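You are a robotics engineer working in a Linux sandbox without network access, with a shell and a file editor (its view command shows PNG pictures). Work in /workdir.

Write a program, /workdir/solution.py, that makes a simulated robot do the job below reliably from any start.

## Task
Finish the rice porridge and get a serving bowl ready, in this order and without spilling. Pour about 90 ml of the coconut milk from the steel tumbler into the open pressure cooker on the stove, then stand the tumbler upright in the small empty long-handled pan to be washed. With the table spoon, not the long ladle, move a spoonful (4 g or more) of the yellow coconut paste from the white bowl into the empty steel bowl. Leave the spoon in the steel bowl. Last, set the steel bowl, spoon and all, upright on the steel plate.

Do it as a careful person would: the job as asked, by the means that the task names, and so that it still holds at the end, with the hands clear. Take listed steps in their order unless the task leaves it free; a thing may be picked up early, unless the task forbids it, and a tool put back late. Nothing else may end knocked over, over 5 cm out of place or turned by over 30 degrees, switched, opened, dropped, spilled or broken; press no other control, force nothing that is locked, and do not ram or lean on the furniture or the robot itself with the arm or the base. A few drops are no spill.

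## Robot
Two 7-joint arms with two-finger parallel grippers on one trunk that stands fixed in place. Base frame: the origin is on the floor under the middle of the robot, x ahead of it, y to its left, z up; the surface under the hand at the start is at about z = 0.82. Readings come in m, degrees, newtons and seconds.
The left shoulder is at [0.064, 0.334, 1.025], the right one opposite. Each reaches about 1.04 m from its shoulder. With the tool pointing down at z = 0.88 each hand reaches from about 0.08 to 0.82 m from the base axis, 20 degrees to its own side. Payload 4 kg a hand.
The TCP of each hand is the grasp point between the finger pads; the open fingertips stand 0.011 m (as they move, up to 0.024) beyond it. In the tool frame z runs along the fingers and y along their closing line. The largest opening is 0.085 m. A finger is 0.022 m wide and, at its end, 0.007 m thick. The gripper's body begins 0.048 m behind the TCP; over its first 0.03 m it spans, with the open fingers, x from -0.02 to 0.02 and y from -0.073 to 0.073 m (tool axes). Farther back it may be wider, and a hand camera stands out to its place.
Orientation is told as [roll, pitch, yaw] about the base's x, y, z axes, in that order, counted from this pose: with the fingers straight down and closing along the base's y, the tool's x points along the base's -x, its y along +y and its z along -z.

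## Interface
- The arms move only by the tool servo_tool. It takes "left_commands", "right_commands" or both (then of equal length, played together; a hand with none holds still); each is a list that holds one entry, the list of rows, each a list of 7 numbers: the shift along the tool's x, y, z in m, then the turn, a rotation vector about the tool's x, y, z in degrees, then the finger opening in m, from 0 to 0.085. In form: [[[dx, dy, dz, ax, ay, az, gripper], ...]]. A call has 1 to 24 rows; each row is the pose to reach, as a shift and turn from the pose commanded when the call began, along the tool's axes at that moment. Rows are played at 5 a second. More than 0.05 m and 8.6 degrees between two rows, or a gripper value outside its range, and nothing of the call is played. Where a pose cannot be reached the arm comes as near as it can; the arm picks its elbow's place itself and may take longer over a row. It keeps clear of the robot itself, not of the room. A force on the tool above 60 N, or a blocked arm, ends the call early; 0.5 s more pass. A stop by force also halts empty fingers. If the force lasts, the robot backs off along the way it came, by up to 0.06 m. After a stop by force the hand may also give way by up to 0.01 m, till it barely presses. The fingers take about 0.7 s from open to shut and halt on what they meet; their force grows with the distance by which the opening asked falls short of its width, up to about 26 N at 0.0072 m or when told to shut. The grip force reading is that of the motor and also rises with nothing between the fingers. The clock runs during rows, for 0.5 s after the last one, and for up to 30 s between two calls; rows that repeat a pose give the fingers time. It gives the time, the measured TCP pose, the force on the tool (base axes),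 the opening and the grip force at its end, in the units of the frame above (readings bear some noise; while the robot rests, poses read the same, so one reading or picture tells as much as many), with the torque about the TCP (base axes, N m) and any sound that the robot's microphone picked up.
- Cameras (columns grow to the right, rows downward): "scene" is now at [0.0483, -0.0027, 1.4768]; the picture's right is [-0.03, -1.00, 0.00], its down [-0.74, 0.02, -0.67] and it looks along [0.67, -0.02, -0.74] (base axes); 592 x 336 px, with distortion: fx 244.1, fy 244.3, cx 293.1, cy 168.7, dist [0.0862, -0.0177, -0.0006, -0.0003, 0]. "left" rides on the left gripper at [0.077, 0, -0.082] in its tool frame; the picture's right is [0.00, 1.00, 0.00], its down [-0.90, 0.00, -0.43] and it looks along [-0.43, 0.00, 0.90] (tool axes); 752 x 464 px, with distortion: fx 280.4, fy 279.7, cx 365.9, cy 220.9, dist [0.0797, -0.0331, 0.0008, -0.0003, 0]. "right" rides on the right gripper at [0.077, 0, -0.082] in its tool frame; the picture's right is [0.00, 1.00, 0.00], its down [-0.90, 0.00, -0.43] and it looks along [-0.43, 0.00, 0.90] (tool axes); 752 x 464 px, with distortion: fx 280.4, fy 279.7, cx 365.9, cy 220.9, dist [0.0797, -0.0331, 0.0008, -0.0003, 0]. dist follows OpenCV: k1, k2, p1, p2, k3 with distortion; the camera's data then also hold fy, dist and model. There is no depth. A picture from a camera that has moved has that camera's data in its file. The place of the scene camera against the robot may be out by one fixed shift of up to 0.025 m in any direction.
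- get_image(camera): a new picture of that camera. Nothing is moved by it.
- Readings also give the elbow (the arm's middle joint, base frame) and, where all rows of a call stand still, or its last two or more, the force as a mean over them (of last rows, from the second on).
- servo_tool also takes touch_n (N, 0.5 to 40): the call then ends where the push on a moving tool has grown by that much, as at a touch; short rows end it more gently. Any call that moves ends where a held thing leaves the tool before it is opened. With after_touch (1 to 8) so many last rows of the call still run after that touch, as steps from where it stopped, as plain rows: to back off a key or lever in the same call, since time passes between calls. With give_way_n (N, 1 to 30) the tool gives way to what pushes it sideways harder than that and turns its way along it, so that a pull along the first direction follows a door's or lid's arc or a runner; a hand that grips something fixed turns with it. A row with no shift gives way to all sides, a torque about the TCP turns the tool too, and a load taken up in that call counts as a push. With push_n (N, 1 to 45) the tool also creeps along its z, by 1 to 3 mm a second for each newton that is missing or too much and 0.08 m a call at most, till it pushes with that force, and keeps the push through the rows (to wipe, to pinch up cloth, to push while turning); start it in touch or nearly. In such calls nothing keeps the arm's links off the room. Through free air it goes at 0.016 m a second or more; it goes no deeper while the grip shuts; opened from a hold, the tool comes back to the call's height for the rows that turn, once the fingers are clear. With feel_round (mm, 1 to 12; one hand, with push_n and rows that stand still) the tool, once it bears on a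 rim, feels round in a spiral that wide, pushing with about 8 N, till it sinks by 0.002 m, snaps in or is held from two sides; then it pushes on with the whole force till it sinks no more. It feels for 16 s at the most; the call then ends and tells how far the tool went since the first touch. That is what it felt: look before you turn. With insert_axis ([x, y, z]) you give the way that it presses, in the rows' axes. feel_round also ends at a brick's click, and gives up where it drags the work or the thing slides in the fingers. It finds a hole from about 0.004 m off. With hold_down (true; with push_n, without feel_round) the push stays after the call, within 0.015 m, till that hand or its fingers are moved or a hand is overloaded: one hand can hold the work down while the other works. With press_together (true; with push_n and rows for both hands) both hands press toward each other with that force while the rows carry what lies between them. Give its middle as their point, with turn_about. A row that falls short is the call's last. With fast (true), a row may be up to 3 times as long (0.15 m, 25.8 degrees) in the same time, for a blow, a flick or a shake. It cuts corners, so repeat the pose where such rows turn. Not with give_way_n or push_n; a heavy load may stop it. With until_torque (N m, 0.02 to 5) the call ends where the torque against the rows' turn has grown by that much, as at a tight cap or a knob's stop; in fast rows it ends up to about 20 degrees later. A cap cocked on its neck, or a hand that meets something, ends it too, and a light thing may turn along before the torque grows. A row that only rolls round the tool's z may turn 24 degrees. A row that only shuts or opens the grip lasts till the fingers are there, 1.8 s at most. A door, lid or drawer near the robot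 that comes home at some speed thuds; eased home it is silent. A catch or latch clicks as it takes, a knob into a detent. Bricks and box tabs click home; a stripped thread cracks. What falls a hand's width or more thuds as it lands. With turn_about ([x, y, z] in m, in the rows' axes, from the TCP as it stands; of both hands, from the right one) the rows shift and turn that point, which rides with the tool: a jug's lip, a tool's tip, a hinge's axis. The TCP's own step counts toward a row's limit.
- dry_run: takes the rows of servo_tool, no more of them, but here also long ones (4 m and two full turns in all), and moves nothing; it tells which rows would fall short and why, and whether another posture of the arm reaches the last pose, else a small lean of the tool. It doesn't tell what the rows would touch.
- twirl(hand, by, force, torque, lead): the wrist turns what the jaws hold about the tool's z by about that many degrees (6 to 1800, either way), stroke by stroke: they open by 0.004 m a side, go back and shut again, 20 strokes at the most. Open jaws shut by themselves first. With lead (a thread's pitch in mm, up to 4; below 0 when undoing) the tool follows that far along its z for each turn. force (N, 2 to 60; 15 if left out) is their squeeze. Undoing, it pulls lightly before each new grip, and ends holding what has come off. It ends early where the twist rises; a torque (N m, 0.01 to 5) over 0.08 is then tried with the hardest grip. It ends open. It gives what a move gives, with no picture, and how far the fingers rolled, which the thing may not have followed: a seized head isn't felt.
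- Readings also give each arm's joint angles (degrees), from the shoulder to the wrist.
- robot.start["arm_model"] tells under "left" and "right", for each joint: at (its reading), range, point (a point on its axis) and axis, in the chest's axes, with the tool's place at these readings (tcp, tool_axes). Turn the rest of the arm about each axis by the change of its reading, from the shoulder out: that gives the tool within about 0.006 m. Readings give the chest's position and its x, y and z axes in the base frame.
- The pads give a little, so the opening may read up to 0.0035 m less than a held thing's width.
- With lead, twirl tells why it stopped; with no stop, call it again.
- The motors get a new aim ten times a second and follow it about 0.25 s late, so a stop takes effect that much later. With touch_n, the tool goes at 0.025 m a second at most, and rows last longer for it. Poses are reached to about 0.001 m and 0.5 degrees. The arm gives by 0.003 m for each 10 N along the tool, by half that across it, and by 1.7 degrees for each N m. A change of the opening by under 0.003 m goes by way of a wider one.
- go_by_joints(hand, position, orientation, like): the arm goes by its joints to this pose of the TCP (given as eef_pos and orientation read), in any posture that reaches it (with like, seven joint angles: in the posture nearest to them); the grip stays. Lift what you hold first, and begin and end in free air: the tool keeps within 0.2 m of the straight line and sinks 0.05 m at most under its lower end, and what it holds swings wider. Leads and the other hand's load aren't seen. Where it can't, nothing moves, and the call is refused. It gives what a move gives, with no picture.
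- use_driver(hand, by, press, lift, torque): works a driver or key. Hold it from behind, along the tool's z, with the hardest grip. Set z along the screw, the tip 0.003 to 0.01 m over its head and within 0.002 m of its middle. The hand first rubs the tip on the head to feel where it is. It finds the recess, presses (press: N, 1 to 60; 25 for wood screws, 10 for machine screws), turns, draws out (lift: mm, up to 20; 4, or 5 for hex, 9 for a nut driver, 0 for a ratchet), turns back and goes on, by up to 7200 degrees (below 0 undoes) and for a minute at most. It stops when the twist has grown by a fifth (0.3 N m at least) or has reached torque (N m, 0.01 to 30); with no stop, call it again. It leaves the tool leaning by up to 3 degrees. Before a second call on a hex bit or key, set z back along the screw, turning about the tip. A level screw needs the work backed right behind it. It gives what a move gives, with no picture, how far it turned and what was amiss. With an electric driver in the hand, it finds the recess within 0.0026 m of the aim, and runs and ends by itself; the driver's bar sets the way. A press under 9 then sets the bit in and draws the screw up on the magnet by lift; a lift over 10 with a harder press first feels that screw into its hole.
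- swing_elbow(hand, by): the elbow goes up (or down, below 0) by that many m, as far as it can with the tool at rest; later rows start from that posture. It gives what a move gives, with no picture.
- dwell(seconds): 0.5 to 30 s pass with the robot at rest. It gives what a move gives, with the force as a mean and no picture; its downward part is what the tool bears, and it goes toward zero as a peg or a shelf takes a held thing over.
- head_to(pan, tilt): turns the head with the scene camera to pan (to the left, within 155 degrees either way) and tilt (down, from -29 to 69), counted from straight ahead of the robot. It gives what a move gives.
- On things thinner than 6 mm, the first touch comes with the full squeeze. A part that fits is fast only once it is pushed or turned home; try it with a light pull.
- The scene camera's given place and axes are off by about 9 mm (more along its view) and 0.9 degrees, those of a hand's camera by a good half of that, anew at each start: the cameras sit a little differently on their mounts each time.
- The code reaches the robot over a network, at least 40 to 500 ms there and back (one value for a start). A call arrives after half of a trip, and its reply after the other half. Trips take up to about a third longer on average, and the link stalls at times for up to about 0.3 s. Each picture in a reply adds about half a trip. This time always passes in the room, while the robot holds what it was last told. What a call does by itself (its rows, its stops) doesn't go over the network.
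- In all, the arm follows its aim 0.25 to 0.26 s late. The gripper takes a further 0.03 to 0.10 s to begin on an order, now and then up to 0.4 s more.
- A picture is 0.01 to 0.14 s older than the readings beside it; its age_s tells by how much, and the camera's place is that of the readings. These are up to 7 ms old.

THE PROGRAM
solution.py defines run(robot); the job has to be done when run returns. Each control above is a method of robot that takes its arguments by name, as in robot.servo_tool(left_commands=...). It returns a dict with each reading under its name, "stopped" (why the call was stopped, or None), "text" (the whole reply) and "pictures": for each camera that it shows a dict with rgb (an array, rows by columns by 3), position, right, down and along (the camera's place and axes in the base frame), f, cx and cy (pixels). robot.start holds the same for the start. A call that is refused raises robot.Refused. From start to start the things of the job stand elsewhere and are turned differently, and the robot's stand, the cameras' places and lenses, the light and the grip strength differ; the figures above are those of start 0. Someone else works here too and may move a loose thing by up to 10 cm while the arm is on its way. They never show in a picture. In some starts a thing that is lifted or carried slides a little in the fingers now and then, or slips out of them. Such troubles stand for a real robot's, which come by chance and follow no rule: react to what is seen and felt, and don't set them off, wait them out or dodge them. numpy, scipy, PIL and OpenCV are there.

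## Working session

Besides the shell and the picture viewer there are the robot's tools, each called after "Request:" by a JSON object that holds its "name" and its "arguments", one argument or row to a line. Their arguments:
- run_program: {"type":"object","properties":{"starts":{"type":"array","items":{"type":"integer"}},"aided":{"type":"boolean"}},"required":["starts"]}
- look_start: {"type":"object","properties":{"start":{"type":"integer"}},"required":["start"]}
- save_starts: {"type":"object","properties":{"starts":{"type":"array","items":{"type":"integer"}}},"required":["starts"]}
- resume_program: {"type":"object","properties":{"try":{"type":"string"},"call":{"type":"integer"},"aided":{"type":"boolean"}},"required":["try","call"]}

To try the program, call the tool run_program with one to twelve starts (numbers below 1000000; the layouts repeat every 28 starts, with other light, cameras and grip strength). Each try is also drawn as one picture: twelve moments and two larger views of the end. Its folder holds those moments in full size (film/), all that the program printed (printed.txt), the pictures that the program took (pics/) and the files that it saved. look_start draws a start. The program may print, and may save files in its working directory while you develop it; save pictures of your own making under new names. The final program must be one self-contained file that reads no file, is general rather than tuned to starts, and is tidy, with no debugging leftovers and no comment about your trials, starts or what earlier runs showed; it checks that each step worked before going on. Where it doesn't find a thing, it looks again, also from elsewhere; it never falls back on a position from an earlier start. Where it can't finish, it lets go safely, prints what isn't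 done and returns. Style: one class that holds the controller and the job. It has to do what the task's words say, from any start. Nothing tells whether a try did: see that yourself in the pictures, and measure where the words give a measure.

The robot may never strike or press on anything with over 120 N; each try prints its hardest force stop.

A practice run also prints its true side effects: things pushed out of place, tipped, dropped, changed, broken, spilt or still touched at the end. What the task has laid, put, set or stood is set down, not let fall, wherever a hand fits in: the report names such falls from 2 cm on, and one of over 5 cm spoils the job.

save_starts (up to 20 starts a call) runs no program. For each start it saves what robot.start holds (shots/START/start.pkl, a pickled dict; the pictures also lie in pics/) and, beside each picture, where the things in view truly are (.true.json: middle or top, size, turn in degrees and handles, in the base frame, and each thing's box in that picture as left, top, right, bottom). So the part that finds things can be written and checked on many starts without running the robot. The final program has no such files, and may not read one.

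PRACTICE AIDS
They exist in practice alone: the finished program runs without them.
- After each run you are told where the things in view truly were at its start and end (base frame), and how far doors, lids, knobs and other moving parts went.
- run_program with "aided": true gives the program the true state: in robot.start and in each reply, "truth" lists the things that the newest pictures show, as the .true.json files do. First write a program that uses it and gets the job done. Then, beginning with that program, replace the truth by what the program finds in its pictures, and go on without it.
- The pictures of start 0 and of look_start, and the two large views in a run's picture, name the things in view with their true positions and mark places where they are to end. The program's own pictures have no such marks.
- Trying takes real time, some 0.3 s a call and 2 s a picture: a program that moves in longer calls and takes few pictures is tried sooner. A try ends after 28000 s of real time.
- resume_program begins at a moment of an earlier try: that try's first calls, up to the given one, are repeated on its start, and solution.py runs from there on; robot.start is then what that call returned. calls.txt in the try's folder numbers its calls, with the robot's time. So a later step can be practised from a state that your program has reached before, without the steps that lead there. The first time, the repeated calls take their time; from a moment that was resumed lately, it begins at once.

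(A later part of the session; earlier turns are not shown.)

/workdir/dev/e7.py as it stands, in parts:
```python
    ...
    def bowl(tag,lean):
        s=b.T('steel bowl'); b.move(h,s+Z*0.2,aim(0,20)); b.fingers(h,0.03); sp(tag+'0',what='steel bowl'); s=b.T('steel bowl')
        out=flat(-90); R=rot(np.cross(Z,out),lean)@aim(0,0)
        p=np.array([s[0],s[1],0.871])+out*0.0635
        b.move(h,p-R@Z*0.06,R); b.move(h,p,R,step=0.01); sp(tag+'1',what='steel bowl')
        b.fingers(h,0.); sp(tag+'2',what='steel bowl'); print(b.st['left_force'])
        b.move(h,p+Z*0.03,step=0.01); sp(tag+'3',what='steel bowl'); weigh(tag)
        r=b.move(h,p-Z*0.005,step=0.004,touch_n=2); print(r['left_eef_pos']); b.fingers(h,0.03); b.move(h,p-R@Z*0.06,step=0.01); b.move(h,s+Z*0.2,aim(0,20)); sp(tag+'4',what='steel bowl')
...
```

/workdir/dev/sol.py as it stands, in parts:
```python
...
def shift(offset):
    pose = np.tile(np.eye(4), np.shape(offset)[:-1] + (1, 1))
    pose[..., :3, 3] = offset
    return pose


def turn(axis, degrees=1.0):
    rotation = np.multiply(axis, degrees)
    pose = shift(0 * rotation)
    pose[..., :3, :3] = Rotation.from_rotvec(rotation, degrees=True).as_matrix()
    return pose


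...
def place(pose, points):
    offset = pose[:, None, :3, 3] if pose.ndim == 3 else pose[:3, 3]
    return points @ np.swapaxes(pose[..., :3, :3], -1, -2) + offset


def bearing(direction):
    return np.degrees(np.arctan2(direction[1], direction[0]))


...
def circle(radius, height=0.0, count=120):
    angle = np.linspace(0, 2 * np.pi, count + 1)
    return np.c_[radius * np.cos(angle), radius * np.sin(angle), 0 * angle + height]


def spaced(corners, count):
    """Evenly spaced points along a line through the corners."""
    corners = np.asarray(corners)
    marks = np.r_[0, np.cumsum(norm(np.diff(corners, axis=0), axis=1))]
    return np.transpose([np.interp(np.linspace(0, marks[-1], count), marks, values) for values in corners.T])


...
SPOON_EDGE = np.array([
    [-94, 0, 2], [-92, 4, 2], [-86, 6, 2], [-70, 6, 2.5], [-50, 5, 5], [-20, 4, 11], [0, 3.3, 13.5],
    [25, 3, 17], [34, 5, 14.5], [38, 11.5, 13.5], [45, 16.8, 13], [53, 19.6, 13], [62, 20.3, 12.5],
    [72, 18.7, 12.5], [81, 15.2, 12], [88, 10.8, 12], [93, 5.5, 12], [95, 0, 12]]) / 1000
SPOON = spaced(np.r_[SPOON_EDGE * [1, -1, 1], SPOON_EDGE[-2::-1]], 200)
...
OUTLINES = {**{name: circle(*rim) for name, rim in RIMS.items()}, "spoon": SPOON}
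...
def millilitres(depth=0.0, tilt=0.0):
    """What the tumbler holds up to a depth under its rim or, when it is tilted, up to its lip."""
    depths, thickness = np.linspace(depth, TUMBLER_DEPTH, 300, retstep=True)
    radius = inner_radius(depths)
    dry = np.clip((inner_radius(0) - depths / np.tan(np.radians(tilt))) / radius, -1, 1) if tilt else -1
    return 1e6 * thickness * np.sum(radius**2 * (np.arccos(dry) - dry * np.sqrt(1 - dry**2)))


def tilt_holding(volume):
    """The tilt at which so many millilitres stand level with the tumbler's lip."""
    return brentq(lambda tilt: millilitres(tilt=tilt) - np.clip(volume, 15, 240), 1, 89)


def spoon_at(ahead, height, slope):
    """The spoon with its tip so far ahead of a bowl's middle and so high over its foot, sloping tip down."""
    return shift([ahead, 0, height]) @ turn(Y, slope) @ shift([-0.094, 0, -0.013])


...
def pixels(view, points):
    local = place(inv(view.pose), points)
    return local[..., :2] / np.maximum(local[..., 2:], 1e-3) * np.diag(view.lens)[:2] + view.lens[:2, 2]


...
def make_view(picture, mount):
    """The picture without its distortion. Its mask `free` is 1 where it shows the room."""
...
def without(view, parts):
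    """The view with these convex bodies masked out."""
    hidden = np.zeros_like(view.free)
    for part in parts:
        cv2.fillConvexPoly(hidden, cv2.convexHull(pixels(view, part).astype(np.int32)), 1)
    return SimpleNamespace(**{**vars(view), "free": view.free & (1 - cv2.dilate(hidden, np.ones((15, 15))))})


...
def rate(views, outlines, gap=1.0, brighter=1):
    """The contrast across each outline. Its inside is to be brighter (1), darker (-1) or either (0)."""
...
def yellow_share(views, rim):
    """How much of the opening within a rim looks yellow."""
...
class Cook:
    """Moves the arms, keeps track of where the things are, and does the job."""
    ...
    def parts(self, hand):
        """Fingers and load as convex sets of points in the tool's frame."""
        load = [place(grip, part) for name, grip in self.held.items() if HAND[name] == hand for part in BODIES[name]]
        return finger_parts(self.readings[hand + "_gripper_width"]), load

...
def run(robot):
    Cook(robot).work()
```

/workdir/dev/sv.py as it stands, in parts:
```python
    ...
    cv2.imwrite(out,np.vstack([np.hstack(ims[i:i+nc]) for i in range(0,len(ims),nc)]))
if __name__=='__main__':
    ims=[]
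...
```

Request:
{"name": "run_program", "arguments": {
  "starts": [0],
  "aided": true
}}

```text
start 0: the program ran to its end; ended at 375 s after 238 calls; force stops 0; side effects: none; picture: runs/010_start0/film.png
truly, at the start (base frame, m): tumbler of coconut milk middle [0.566, -0.1, 0.866], turned -60.0 degrees; pressure cooker middle [0.793, 0.058, 1.003], turned -90.0 degrees; milk pan middle [0.504, -0.397, 0.869], turned -68.0 degrees; spoon middle [0.293, 0.108, 0.829], turned 42.0 degrees; white bowl of coconut paste middle [0.475, 0.13, 0.85], turned -83.0 degrees; steel bowl middle [0.391, 0.43, 0.845], turned -174.0 degrees; steel plate top [0.35, -0.09, 0.821], turned -90.0 degrees; ladle middle [0.318, -0.627, 0.825], turned -89.0 degrees; right burner knob middle [0.666, -0.291, 0.873], turned to 0.0 degrees (shut 0.0, open 180.0); steel plate middle [0.35, -0.09, 0.83], turned -90.0 degrees
truly, at the end (base frame, m): tumbler of coconut milk middle [0.477, -0.325, 0.871], turned -146.0 degrees; pressure cooker middle [0.793, 0.058, 1.003], turned -90.0 degrees; milk pan middle [0.504, -0.397, 0.869], turned -68.0 degrees; spoon middle [0.316, -0.059, 0.868], turned -44.0 degrees; white bowl of coconut paste middle [0.475, 0.13, 0.85], turned -83.0 degrees; steel bowl middle [0.351, -0.091, 0.849], turned 83.0 degrees; steel plate top [0.35, -0.09, 0.821], turned -90.0 degrees; ladle middle [0.318, -0.627, 0.825], turned -89.0 degrees
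truly, parts that move: right burner knob turns from 0 (shut) to 180 (open) degrees: 0 at the start, 0 to 0 on the way, 0 at the end; lighter button slides from 0 (shut) to 14 (open) mm: -0 at the start, -0 to -0 on the way, -0 at the end; left burner knob turns from 0 (shut) to 180 (open) degrees: 0 at the start, 0 to 0 on the way, 0 at the end; right pot cupboard door turns from 0 (shut) to 108 (open) degrees: 0 at the start, 0 to 0 on the way, 0 at the end; left pot cupboard door turns from 0 (shut) to 108 (open) degrees: 0 at the start, 0 to 0 on the way, 0 at the end; top left drawer unit drawer slides from 0 (shut) to 475 (open) mm: 0 at the start, 0 to 0 on the way, 0 at the end; left store cupboard door turns from 0 (shut) to 108 (open) degrees: 0 at the start, 0 to 0 on the way, 0 at the end
Poured 84 ml of coconut milk.
Moved about 17 g of coconut paste.
Trouble: the steel bowl is not to be seen.
Trouble: the steel bowl is not to be seen.
Trouble: the steel bowl is not to be seen.
Trouble: the steel bowl is not to be seen.
Not done: set the steel bowl on the plate.
```

```bash
cd /workdir && cat runs/010_start0/log.txt | cut -c1-200; ls runs/010_start0; cat runs/010_start0/printed.txt
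```

```text
0 == survey call 0
20 pic 0 left call 5
24 pic 1 left call 8
29 pic 2 left call 11
34 pic 3 left call 14
40 pic 4 right call 18
44 pic 5 right call 21
49 pic 6 right call 24
53 pic 7 right call 27
   counter 0.8201
   spot white bowl 8 None True 0.84 [0.475 0.13 ] 0 err [ 0.35 -0.49] yaw -83
   spot steel bowl 8 None True 0.81 [0.392 0.429] 0 err [ 1.08 -0.76] yaw -174
   spot pan 8 None True 0.74 [ 0.479 -0.326] -67 err [-0.773 -0.118] yaw -68
   spot plate 8 None True 0.86 [ 0.35 -0.09] 0 err [0.14 0.05] yaw -90
   spot tumbler 8 None True 0.83 [ 0.566 -0.1  ] 0 err [ 0.17 -0.44] yaw -60
   spot cooker 8 None True 0.54 [0.852 0.05 ] 156 err [1.38 0.73] yaw -90
   spot spoon 8 None True 0.62 [0.295 0.108] 44 err [ 2.094 -0.359] yaw 42
56 == pour_milk call 28
80 at tumbler heading 50 risk 0.01 [28.8, 20.4, 51.5, 134.7, -91.2, 63.0, 138.9]
81 pic 8 right call 33
   spot tumbler 1 0.015 True 0.80 [ 0.566 -0.1  ] 0 err [ 0.37 -0.41] yaw -60
84 pic 9 right call 36
   spot tumbler 1 0.015 True 0.80 [ 0.566 -0.101] 0 err [ 0.11 -0.6 ] yaw -60
92 pic 10 right call 41
   grip tumbler [-1.232 -1.775 -1.227] [-0.     1.279 -0.   ] w 0.0650 milk 149.9 err [-0.265 -1.3   -1.299] tilt 0/1
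97 at cooker heading 53 risk 0.72 [45.4, 32.6, 50.5, 74.0, -69.2, 46.6, 59.0]
98 pic 11 right call 45
   grip tumbler [-0.726  0.825 -3.49 ] [-0.     0.835  0.   ] w 0.0650 milk 157.0 err [-1.273 -0.76  -4.756] tilt 1/1
   spot cooker 1 0.015 True 0.57 [0.848 0.044] 156 err [  54.62 -212.47] yaw -90
122 pic 12 right call 53
   grip tumbler [2.191 0.    0.395] [-0.    -1.191  0.   ] w 0.0650 milk 66.1 err [-0.411  0.086 -3.873] tilt 2/1
122 == stand_tumbler call 53
131 at pan heading -37 risk 0.53 [63.3, 17.7, 14.6, 121.3, 63.2, 58.7, -130.3]
132 pic 13 right call 57
   grip tumbler [-0.698 -0.45   3.5  ] [-0.     0.125 -0.   ] w 0.0650 milk 59.6 err [-0.359  0.157 -0.904] tilt 1/0
   spot pan 1 0.015 True 0.44 [ 0.476 -0.325] -67 err [-3.403  0.362] yaw -68
141 stop stopped in row 8 (right hand): the force on the tool changed by as muc [[0.4745, -0.3234, 0.889], [-0.5, 0.6, -1.0], 0.065]
147 pic 14 right call 65
   spot tumbler 1 0.015 True 0.46 [ 0.476 -0.324] 0 err [-1.186  0.675] yaw -146
   spot pan 1 0.015 True 0.60 [ 0.478 -0.326] -67 err [-1.313  0.092] yaw -68
150 == move_paste call 66
158 at spoon heading 43 risk 0.47 [63.2, 18.7, -20.0, 107.3, 34.9, 81.5, -140.4]
159 pic 15 left call 71
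   spot spoon 1 0.015 True 0.58 [0.296 0.107] 44 err [ 2.644 -1.314] yaw 42
163 pic 16 left call 74
   spot spoon 1 0.015 True 0.61 [0.292 0.112] 38 err [-1.385  3.613] yaw 42
168 stop stopped in row 6 (left hand): the force on the tool changed by as much [[0.2588, 0.0859, 0.8458], [0.1, 0.1, 0.8], 0.0245]
174 pic 17 left call 81
   grip spoon [ 0.399 -0.25   0.543] [ 0.    -0.875  0.   ] w 0.0103  err [ 1.575 -0.325  0.682] tilt 1/1
177 at white bowl heading 10 risk 0.07 [39.0, 12.4, -11.4, 121.7, 54.6, 40.6, -101.2]
178 pic 18 left call 85
   grip spoon [ 1.008  0.533 -0.464] [-0.    0.75 -0.  ] w 0.0103  err [2.684 0.01  0.524] tilt 1/1
   spot white bowl 1 0.015 True 0.81 [0.475 0.129] 0 err [ 0.17 -0.53] yaw -83
199 at steel bowl heading 60 risk 0.28 [40.2, 7.7, 17.7, 136.8, 51.8, 44.3, -123.5]
200 pic 19 left call 93
   grip spoon [-1.16  -1.133 -0.321] [-0.   0.5  0. ] w 0.0103  err [1.357 0.079 0.281] tilt 0/0
   spot steel bowl 1 0.015 True 0.78 [0.392 0.428] 0 err [ 0.79 -1.62] yaw -174
214 pic 20 left call 98
   grip spoon [-0.171  0.367  0.156] [-0.   -0.25 -0.  ] w 0.0103  err [1.834 0.402 0.343] tilt 0/0
   paste 16.8
214 == leave_spoon call 98
217 at steel bowl heading 60 risk 0.13 [52.6, 7.4, 31.7, 137.7, 51.0, 42.2, -121.8]
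218 pic 21 left call 102
   grip spoon [ 1.258 -0.05  -0.464] [-0.    0.75 -0.  ] w 0.0103  err [2.754 1.537 0.077] tilt 0/1
   spot steel bowl 1 0.015 True 0.77 [0.392 0.429] 0 err [ 0.74 -1.23] yaw -174
228 pic 22 left call 108
228 == serve_bowl call 108
231 at steel bowl heading 70 risk 0.11 [45.5, 27.8, 34.5, 94.2, 16.9, 75.2, -84.2]
232 pic 23 left call 113
   spot steel bowl 1 0.015 True 0.74 [0.393 0.429] 0 err [ 1.77 -1.2 ] yaw -174
235 pic 24 left call 116
   spot steel bowl 1 0.015 True 0.76 [0.393 0.429] 0 err [ 2.18 -1.41] yaw -174
244 pic 25 left call 121
   grip steel bowl [ 6.504 -3.35   1.775] [-0.    1.25 -0.  ] w 0.0051  err [ 2.936 -1.828  1.209] tilt 1/1
250 at plate heading -30 risk 0.00 [88.2, 24.2, 4.2, 99.6, 40.0, 57.0, -72.9]
251 pic 26 left call 125
   grip steel bowl [ 1.741  4.05  -1.586] [ 0.    1.25 -0.  ] w 0.0051  err [ 2.247 -0.101 -0.571] tilt 1/2
   spot plate 1 0.015 True 0.62 [ 0.351 -0.092] 0 err [ 0.54 -2.1 ] yaw -90
257 stop stopped in row 8 (left hand): the force on the tool changed by as much [[0.3099, -0.1436, 0.8757], [-0.2, -0.2, -1.3], 0.0051]
264 pic 27 left call 133
   spot steel bowl 1 0.015 False 0.26 [ 0.35  -0.095] 0 err [ 1.576 -0.982] yaw 78
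265 pic 28 left call 135
267 at steel bowl heading -30 risk 0.00 [92.5, 12.0, 1.1, 108.5, 34.5, 49.9, -81.9]
268 pic 29 left call 139
271 pic 30 left call 142
   spot steel bowl 2 0.13 False 0.33 [ 0.35  -0.095] 0 err [ 1.576 -0.982] yaw 78
274 at steel bowl heading -60 risk 0.00 [94.5, -19.2, 10.0, 115.7, 18.2, 56.6, -30.5]
275 pic 31 left call 146
278 pic 32 left call 149
   spot steel bowl 4 0.25 False 0.33 [ 0.35  -0.095] 0 err [ 1.576 -0.982] yaw 78
278 TROUBLE the steel bowl is not to be seen call 149
278 == back_off call 149
278 == serve_bowl call 149
283 at steel bowl heading -40 risk 1.46 [165.9, -29.7, 113.2, 95.5, 13.8, 59.7, -14.1]
284 pic 33 left call 154
   spot steel bowl 1 0.015 True 0.38 [ 0.348 -0.095] 0 err [ 0.366 -0.972] yaw 78
287 pic 34 left call 157
   spot steel bowl 1 0.015 True 0.49 [ 0.347 -0.096] 0 err [-0.794 -1.742] yaw 78
296 pic 35 left call 162
   grip steel bowl [4.168 3.7   4.072] [-0.    1.25  0.  ] w 0.0060  err [ 0.995 -0.561  0.906] tilt 1/1
298 at plate heading -40 risk 0.00 [163.0, -40.8, 94.7, 108.1, 36.4, 53.8, -40.0]
299 pic 36 left call 166
   grip steel bowl [-0.   -0.05 -0.  ] [0. 0. 0.] w 0.0060  err [ 1.54  -0.001  0.832] tilt 2/0
   spot plate 1 0.015 True 0.79 [ 0.352 -0.09 ] 0 err [ 1.82 -0.45] yaw -90
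305 stop stopped in row 7 (left hand): the force on the tool changed by as much [[0.3884, -0.04, 0.8712], [0.6, -0.9, -0.3], 0.006]
311 pic 37 left call 174
   spot steel bowl 1 0.015 False 0.30 [ 0.336 -0.076] 0 err [-15.086  14.899] yaw 83
313 pic 38 left call 176
315 at steel bowl heading -60 risk 0.00 [143.5, -15.4, 57.9, 129.6, 42.4, 37.7, -53.1]
316 pic 39 left call 180
320 pic 40 left call 183
   spot steel bowl 2 0.13 False 0.31 [ 0.352 -0.092] 0 err [ 0.914 -1.101] yaw 83
322 at steel bowl heading -90 risk 0.00 [134.4, -49.3, 41.7, 112.9, 34.2, 75.5, -5.0]
323 pic 41 left call 187
326 pic 42 left call 190
   spot steel bowl 4 0.25 False 0.31 [ 0.352 -0.09 ] 0 err [0.914 0.899] yaw 83
326 TROUBLE the steel bowl is not to be seen call 190
326 == back_off call 190
326 == serve_bowl call 190
   dry_run says no
330 at steel bowl heading -60 risk 1.47 [170.5, -55.5, 88.5, 81.1, 42.2, 82.6, -15.3]
332 pic 43 left call 196
   spot steel bowl 1 0.015 False 0.25 [ 0.346 -0.1  ] 0 err [-5.086 -9.101] yaw 83
334 pic 44 left call 199
337 at steel bowl heading -80 risk 0.00 [146.5, -41.5, 58.4, 131.0, 51.2, 50.4, -32.3]
338 pic 45 left call 203
341 pic 46 left call 206
   spot steel bowl 2 0.13 False 0.34 [ 0.352 -0.09 ] 0 err [0.914 0.899] yaw 83
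344 at steel bowl heading -100 risk 0.01 [139.5, -55.9, 45.9, 106.6, 35.9, 83.6, 8.4]
345 pic 47 left call 210
348 pic 48 left call 213
   spot steel bowl 4 0.25 False 0.33 [ 0.352 -0.09 ] 0 err [0.914 0.899] yaw 83
348 TROUBLE the steel bowl is not to be seen call 213
348 == back_off call 213
348 == serve_bowl call 213
   dry_run says no
352 at steel bowl heading -60 risk 1.47 [170.1, -56.8, 86.6, 81.9, 43.5, 82.8, -16.7]
353 pic 49 left call 219
   spot steel bowl 1 0.015 False 0.25 [ 0.346 -0.098] 0 err [-5.086 -7.101] yaw 83
356 pic 50 left call 222
359 at steel bowl heading -80 risk 0.00 [147.8, -43.2, 57.5, 131.7, 53.4, 52.2, -35.3]
360 pic 51 left call 226
363 pic 52 left call 229
   spot steel bowl 2 0.13 False 0.35 [ 0.352 -0.09 ] 0 err [0.914 0.899] yaw 83
365 at steel bowl heading -100 risk 0.01 [140.3, -56.5, 45.2, 106.9, 36.6, 84.2, 7.1]
366 pic 53 left call 233
370 pic 54 left call 236
   spot steel bowl 4 0.25 False 0.34 [ 0.352 -0.09 ] 0 err [0.914 0.899] yaw 83
370 TROUBLE the steel bowl is not to be seen call 236
370 == back_off call 236
370 == let_go call 236
calls.txt
film
film.png
log.txt
pics
pics.pkl
printed.txt
solution.py
Poured 84 ml of coconut milk.
Moved about 17 g of coconut paste.
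Trouble: the steel bowl is not to be seen.
Trouble: the steel bowl is not to be seen.
Trouble: the steel bowl is not to be seen.
Trouble: the steel bowl is not to be seen.
Not done: set the steel bowl on the plate.
```

View /workdir/runs/010_start0/film.png

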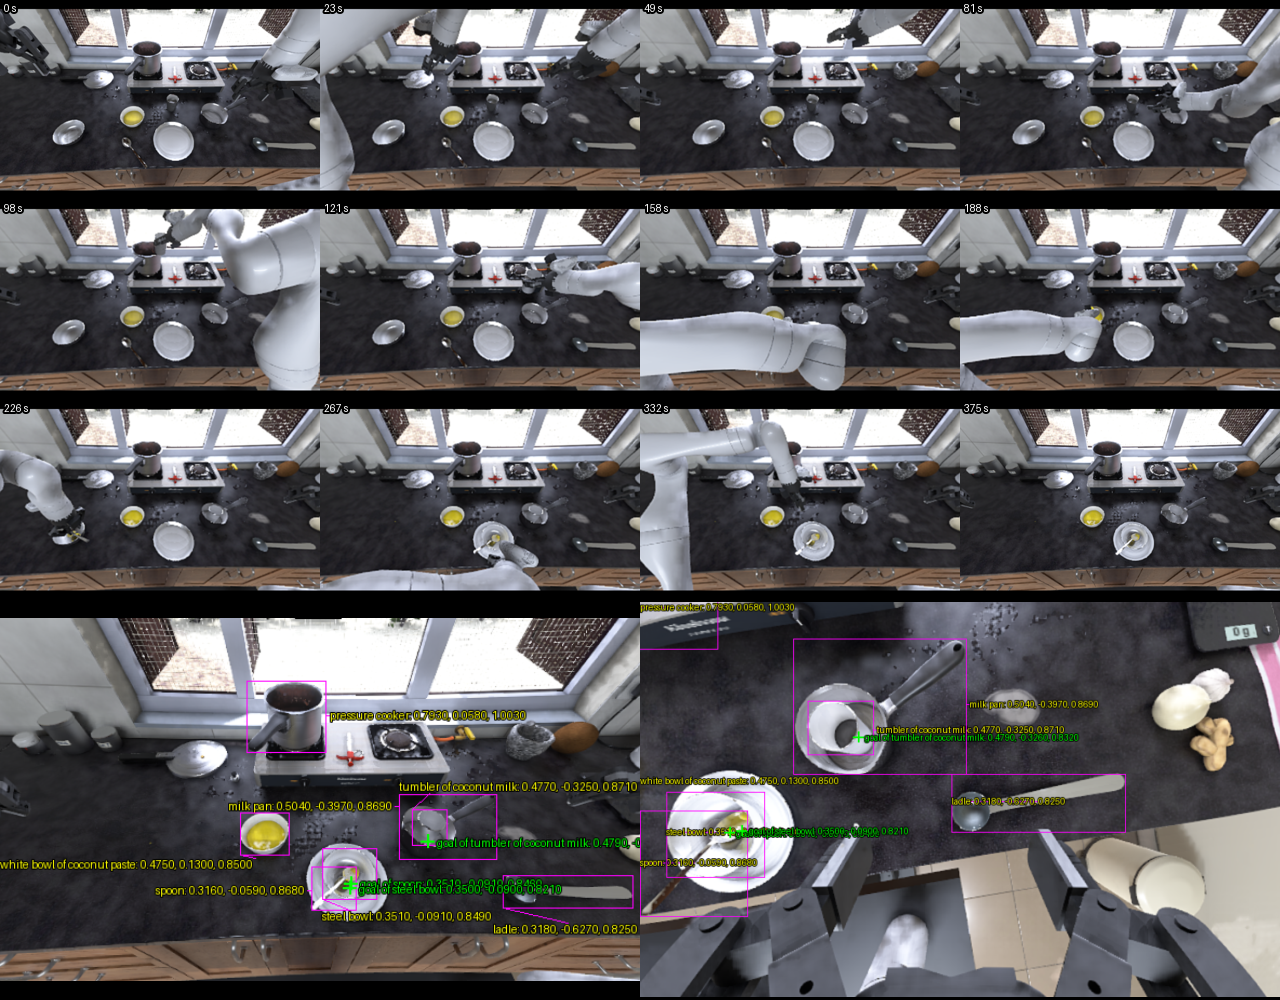

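```bash
cd /workdir && cat > dev/pv.py <<'E'
"""python3 dev/pv.py run out ncols scale idx..."""
import sys,pickle,cv2,numpy as np,glob
sys.path.insert(0,'/workdir/dev')
def load(run):
    if not run.startswith('runs'): run='runs/'+run
    P=pickle.load(open('/workdir/'+run+'/pics.pkl','rb'))
    for p in P: p['pic']['rgb']=cv2.imdecode(p['pic']['rgb'],1)
    return P
def grid(ims,nc,out):
    h=max(i.shape[0] for i in ims); w=max(i.shape[1] for i in ims); nr=-(-len(ims)//nc)
    G=np.zeros((nr*h,nc*w,3),np.uint8)
    for k,i in enumerate(ims): G[k//nc*h:k//nc*h+i.shape[0],k%nc*w:k%nc*w+i.shape[1]]=i
    cv2.imwrite(out,G[...,::-1])
if __name__=='__main__':
    P=load(sys.argv[1]); ims=[]; s=float(sys.argv[4])
    for k in map(int,sys.argv[5:]):
        im=cv2.resize(P[k]['pic']['rgb'],None,fx=s,fy=s,interpolation=cv2.INTER_AREA if s<1 else cv2.INTER_CUBIC)
        cv2.putText(im,str(k),(4,16),0,0.6,(255,255,0),2); ims.append(im)
    grid(ims,int(sys.argv[3]),sys.argv[2])
E
python3 dev/pv.py 010_start0 out/a.png 3 0.66 10 11 12 13 14 16 19 20 22 25 27 29; ls runs/010_start0/pics | head -5; du -sh runs/010_start0
```

```text
000_left.json
000_left.png
000_right.json
000_right.png
000_scene.json
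58M	runs/010_start0
```

View /workdir/out/a.png

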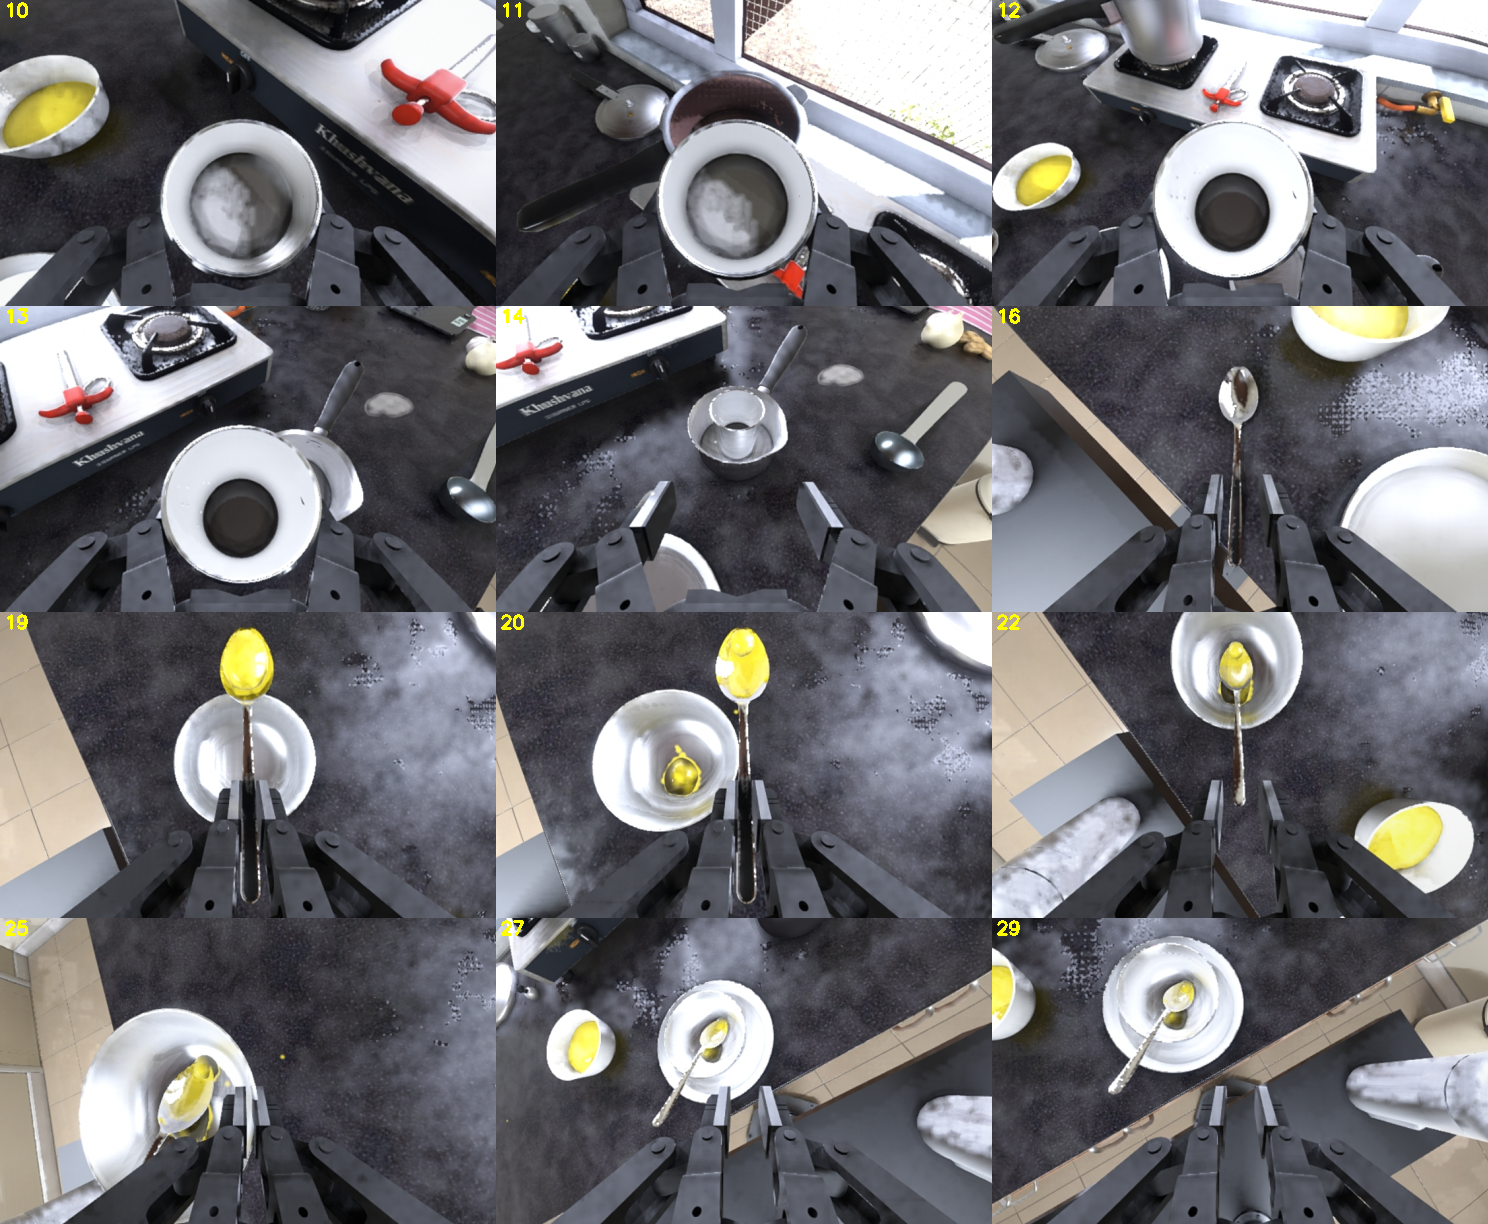

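```bash
cd /workdir && cat > dev/off.py <<'E'
"""offline helpers on logged pictures"""
import sys; sys.path.insert(0,'/workdir/dev')
from sol import *
import sol, pv
np.set_printoptions(precision=3,suppress=True,linewidth=200)
def cook(p):
    class R: start={}; Refused=KeyError
    c=Cook(R()); h=p['hand']; c.places=dict(p['places']); c.held=dict(p['held']); c.counter=p['counter']; c.mount[h]=p['mount']
    c.readings[h+'_gripper_width']=p['width']; c.tool=lambda hand:p['tool']
    return c
def view(p,mask=True):
    c=cook(p); v=make_view(p['pic'],p['mount']); h=p['hand']
    if mask: v=without(v,[place(p['tool'],part) for part in itertools.chain(*c.parts(h))])
    pic=p['pic']; v.rgb=cv2.undistort(pic['rgb'],v.lens,np.array(pic['dist'],float))
    return v
def draw(v,lines,centre=None,half=110,scale=2,dots=True):
    im=cv2.resize(v.rgb,None,fx=scale,fy=scale,interpolation=cv2.INTER_CUBIC)
    for L,col in lines:
        for q in ((pixels(v,L)+0.5)*scale-0.5)[::3]: cv2.circle(im,tuple(np.round(q).astype(int).tolist()),1,col,-1)
    if centre is not None:
        c=(pixels(v,np.array([centre]))[0]*scale); im=cv2.getRectSubPix(im,(2*half*scale,)*2,tuple(map(float,c)))
    return im
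E
cat > /tmp/t.py <<'E'
from off import *
P=pv.load('010_start0'); ims=[]
for k in (22,23,27,29,37,43):
    p=P[k]; v=view(p); T=p['T']; b=T['steel bowl'][0]
    print(k,T['spoon'],T['steel bowl'])
    ims.append(draw(v,[(place(p['places']['spoon'],SPOON),(255,0,0))],b,120))
pv.grid(ims,3,'out/a.png')
for k in (22,27): print(P[k]['places']['spoon'], place(P[k]['places']['spoon'],0.009*Z))
print(tilt_holding(150),tilt_holding(60),[millilitres(tilt=t) for t in (60,62,64,66,68,70)])
E
PYTHONPATH=dev python3 /tmp/t.py
```

```text
Traceback (most recent call last):
  File "/tmp/t.py", line 1, in <module>
    from off import *
  File "/workdir/dev/off.py", line 3, in <module>
    from sol import *
  File "/workdir/dev/sol.py", line 9, in <module>
    import cv2
ModuleNotFoundError: No module named 'cv2'
```

View /workdir/out/a.png

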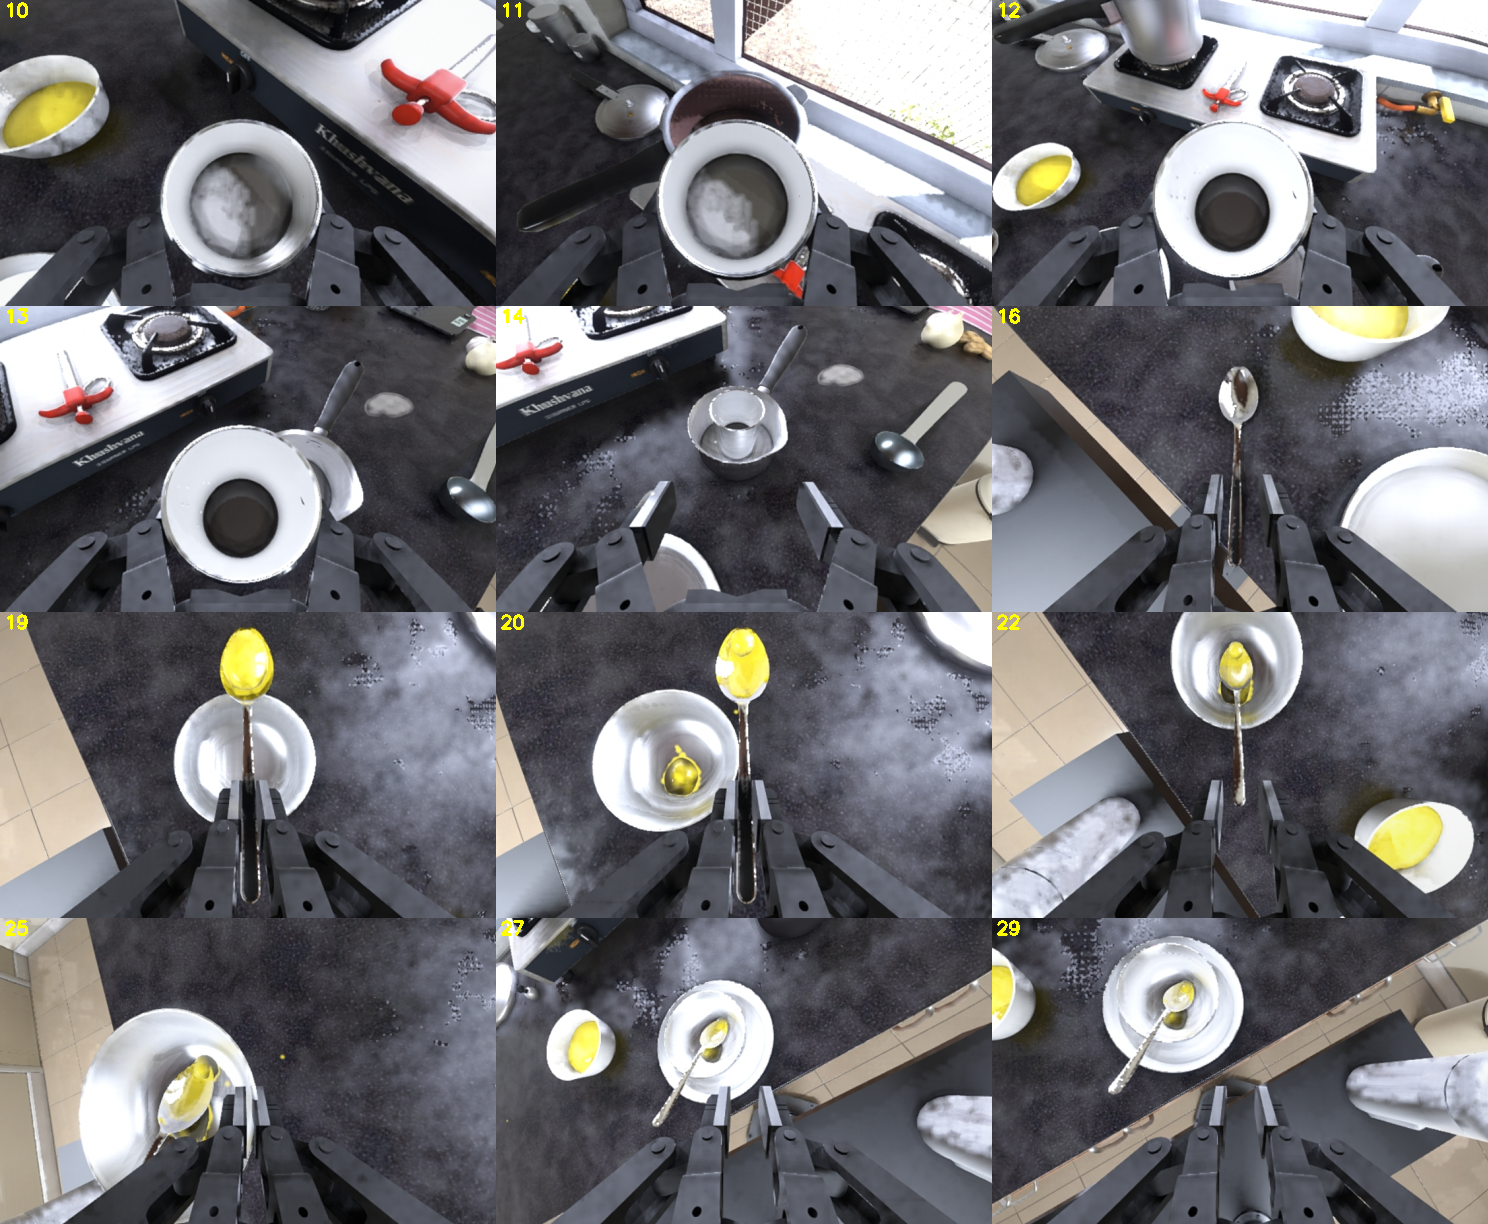

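```bash
cd /workdir && cp /tmp/t.py dev/t5.py && python3 dev/t5.py
```

```text
22 (array([0.363, 0.38 , 0.866]), 61.0, 27) (array([0.391, 0.43 , 0.845]), -174.0, 0)
23 (array([0.363, 0.38 , 0.866]), 61.0, 27) (array([0.391, 0.43 , 0.845]), -174.0, 0)
27 (array([ 0.315, -0.056,  0.869]), -51.0, 26) (array([ 0.348, -0.094,  0.849]), 78.0, 0)
29 (array([ 0.315, -0.056,  0.869]), -51.0, 26) (array([ 0.348, -0.094,  0.849]), 78.0, 0)
37 (array([ 0.316, -0.059,  0.868]), -44.0, 25) (array([ 0.351, -0.091,  0.849]), 83.0, 0)
43 (array([ 0.316, -0.059,  0.868]), -44.0, 25) (array([ 0.351, -0.091,  0.849]), 83.0, 0)
[[ 0.457 -0.864  0.211  0.363]
 [ 0.781  0.503  0.369  0.378]
 [-0.425 -0.004  0.905  0.858]
 [ 0.     0.     0.     1.   ]] [0.365 0.381 0.866]
[[ 0.691  0.646  0.325  0.305]
 [-0.587  0.763 -0.271 -0.054]
 [-0.423 -0.004  0.906  0.862]
 [ 0.     0.     0.     1.   ]] [ 0.308 -0.057  0.871]
43.98214188176896 65.27663332403043 [np.float64(84.43181565808256), np.float64(74.93735905282666), np.float64(65.71208391686338), np.float64(56.831617816025975), np.float64(48.35012817203606), np.float64(40.310943752462435)]
```

View /workdir/out/a.png

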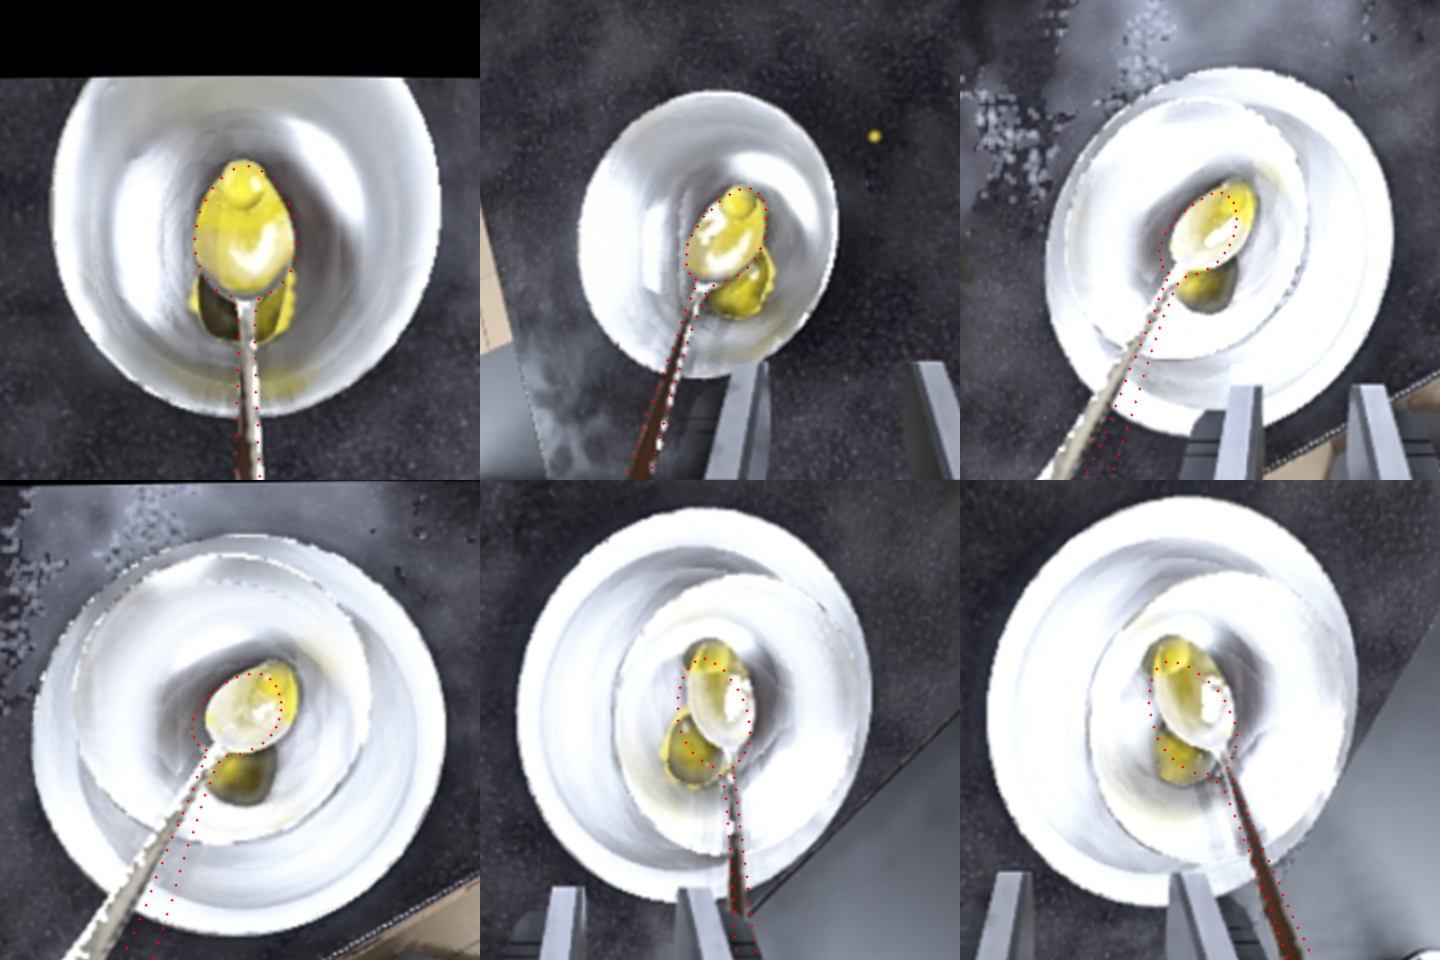

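```bash
cd /workdir && cat > dev/t5.py <<'E'
from off import *
P=pv.load('010_start0')
LAID=spoon_at(0.032,0.008,26)
EDGE=spaced(SPOON_EDGE[2:8],30)
def laid(views,bowl):
    poses=(bowl@turn(np.outer(np.arange(360),Z)))[:,None]@shift(np.outer([-0.008,-0.004,0,0.004,0.008],Y))@LAID
    poses=poses.reshape(-1,4,4)
    out=[]
    for gap in (1,1.5):
        r=np.minimum(*(rate(views,place(poses,EDGE*[1,s,1]),gap,0) for s in (1,-1)))
        k=r.argmax(); far=abs((np.arange(len(r))//5-k//5+180)%360-180)>20
        out.append('%.2f yaw %.0f off %d next %.2f'%(r[k],bearing(poses[k][:3,0]),k%5-2,r[far].max()))
    return out
for k,p in enumerate(P):
    if k in(0,3,19,20,21) or k>21 and k%2:
        if 'steel bowl' not in p['T']: continue
        v=view(p); b=p['T']['steel bowl'][0]
        print(k,laid([v],shift(b-0.025*Z)),p['T']['spoon'][1],'yellow %.3f'%yellow_share([v],place(shift(b-0.025*Z),OUTLINES['steel bowl'])))
E
python3 dev/t5.py
```

```text
0 ['0.08 yaw -19 off -2 next 0.04', '0.08 yaw -19 off -2 next 0.08'] 42.0 yellow 0.000
3 ['0.03 yaw -42 off 1 next 0.02', '0.06 yaw -59 off -2 next 0.03'] 42.0 yellow 0.000
19 ['0.05 yaw -114 off 2 next 0.01', '0.05 yaw -114 off 2 next 0.01'] 60.0 yellow 0.000
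20 ['0.02 yaw 139 off -2 next 0.01', '0.03 yaw -72 off -2 next 0.02'] 61.0 yellow 0.074
21 ['0.06 yaw -128 off 1 next 0.01', '0.06 yaw -130 off 0 next 0.02'] 60.0 yellow 0.002
23 ['0.21 yaw 63 off 0 next 0.03', '0.22 yaw 64 off 0 next 0.03'] 61.0 yellow 0.090
25 ['0.05 yaw 27 off 1 next 0.05', '0.07 yaw 27 off 1 next 0.06'] 53.0 yellow 0.000
27 ['0.24 yaw -55 off -2 next 0.05', '0.25 yaw -55 off -2 next 0.06'] -51.0 yellow 0.050
29 ['0.20 yaw -52 off -1 next 0.00', '0.25 yaw -52 off -1 next -0.01'] -51.0 yellow 0.042
31 ['0.30 yaw -49 off 0 next -0.01', '0.31 yaw -52 off -1 next -0.01'] -51.0 yellow 0.039
33 ['0.26 yaw -48 off 0 next 0.01', '0.24 yaw -56 off -2 next 0.10'] -51.0 yellow 0.054
35 ['0.10 yaw 54 off 2 next 0.08', '0.12 yaw 54 off 2 next 0.09'] -47.0 yellow 0.000
37 ['0.28 yaw -43 off 0 next 0.01', '0.27 yaw -43 off 0 next 0.01'] -44.0 yellow 0.056
39 ['0.27 yaw -44 off 0 next -0.00', '0.30 yaw -43 off 0 next -0.01'] -44.0 yellow 0.028
41 ['0.32 yaw -48 off -2 next -0.02', '0.35 yaw -48 off -2 next -0.03'] -44.0 yellow 0.050
43 ['0.42 yaw -46 off -1 next 0.02', '0.45 yaw -46 off -1 next 0.03'] -44.0 yellow 0.056
45 ['0.33 yaw -43 off 0 next 0.00', '0.35 yaw -43 off 0 next 0.00'] -44.0 yellow 0.031
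47 ['0.20 yaw -45 off 0 next -0.03', '0.20 yaw -48 off -2 next -0.04'] -44.0 yellow 0.055
49 ['0.38 yaw -47 off -1 next 0.03', '0.43 yaw -46 off -1 next 0.02'] -44.0 yellow 0.057
51 ['0.27 yaw -44 off 0 next 0.01', '0.31 yaw -43 off 0 next 0.01'] -44.0 yellow 0.030
53 ['0.23 yaw -45 off 0 next -0.02', '0.26 yaw -44 off 0 next -0.03'] -44.0 yellow 0.055
```

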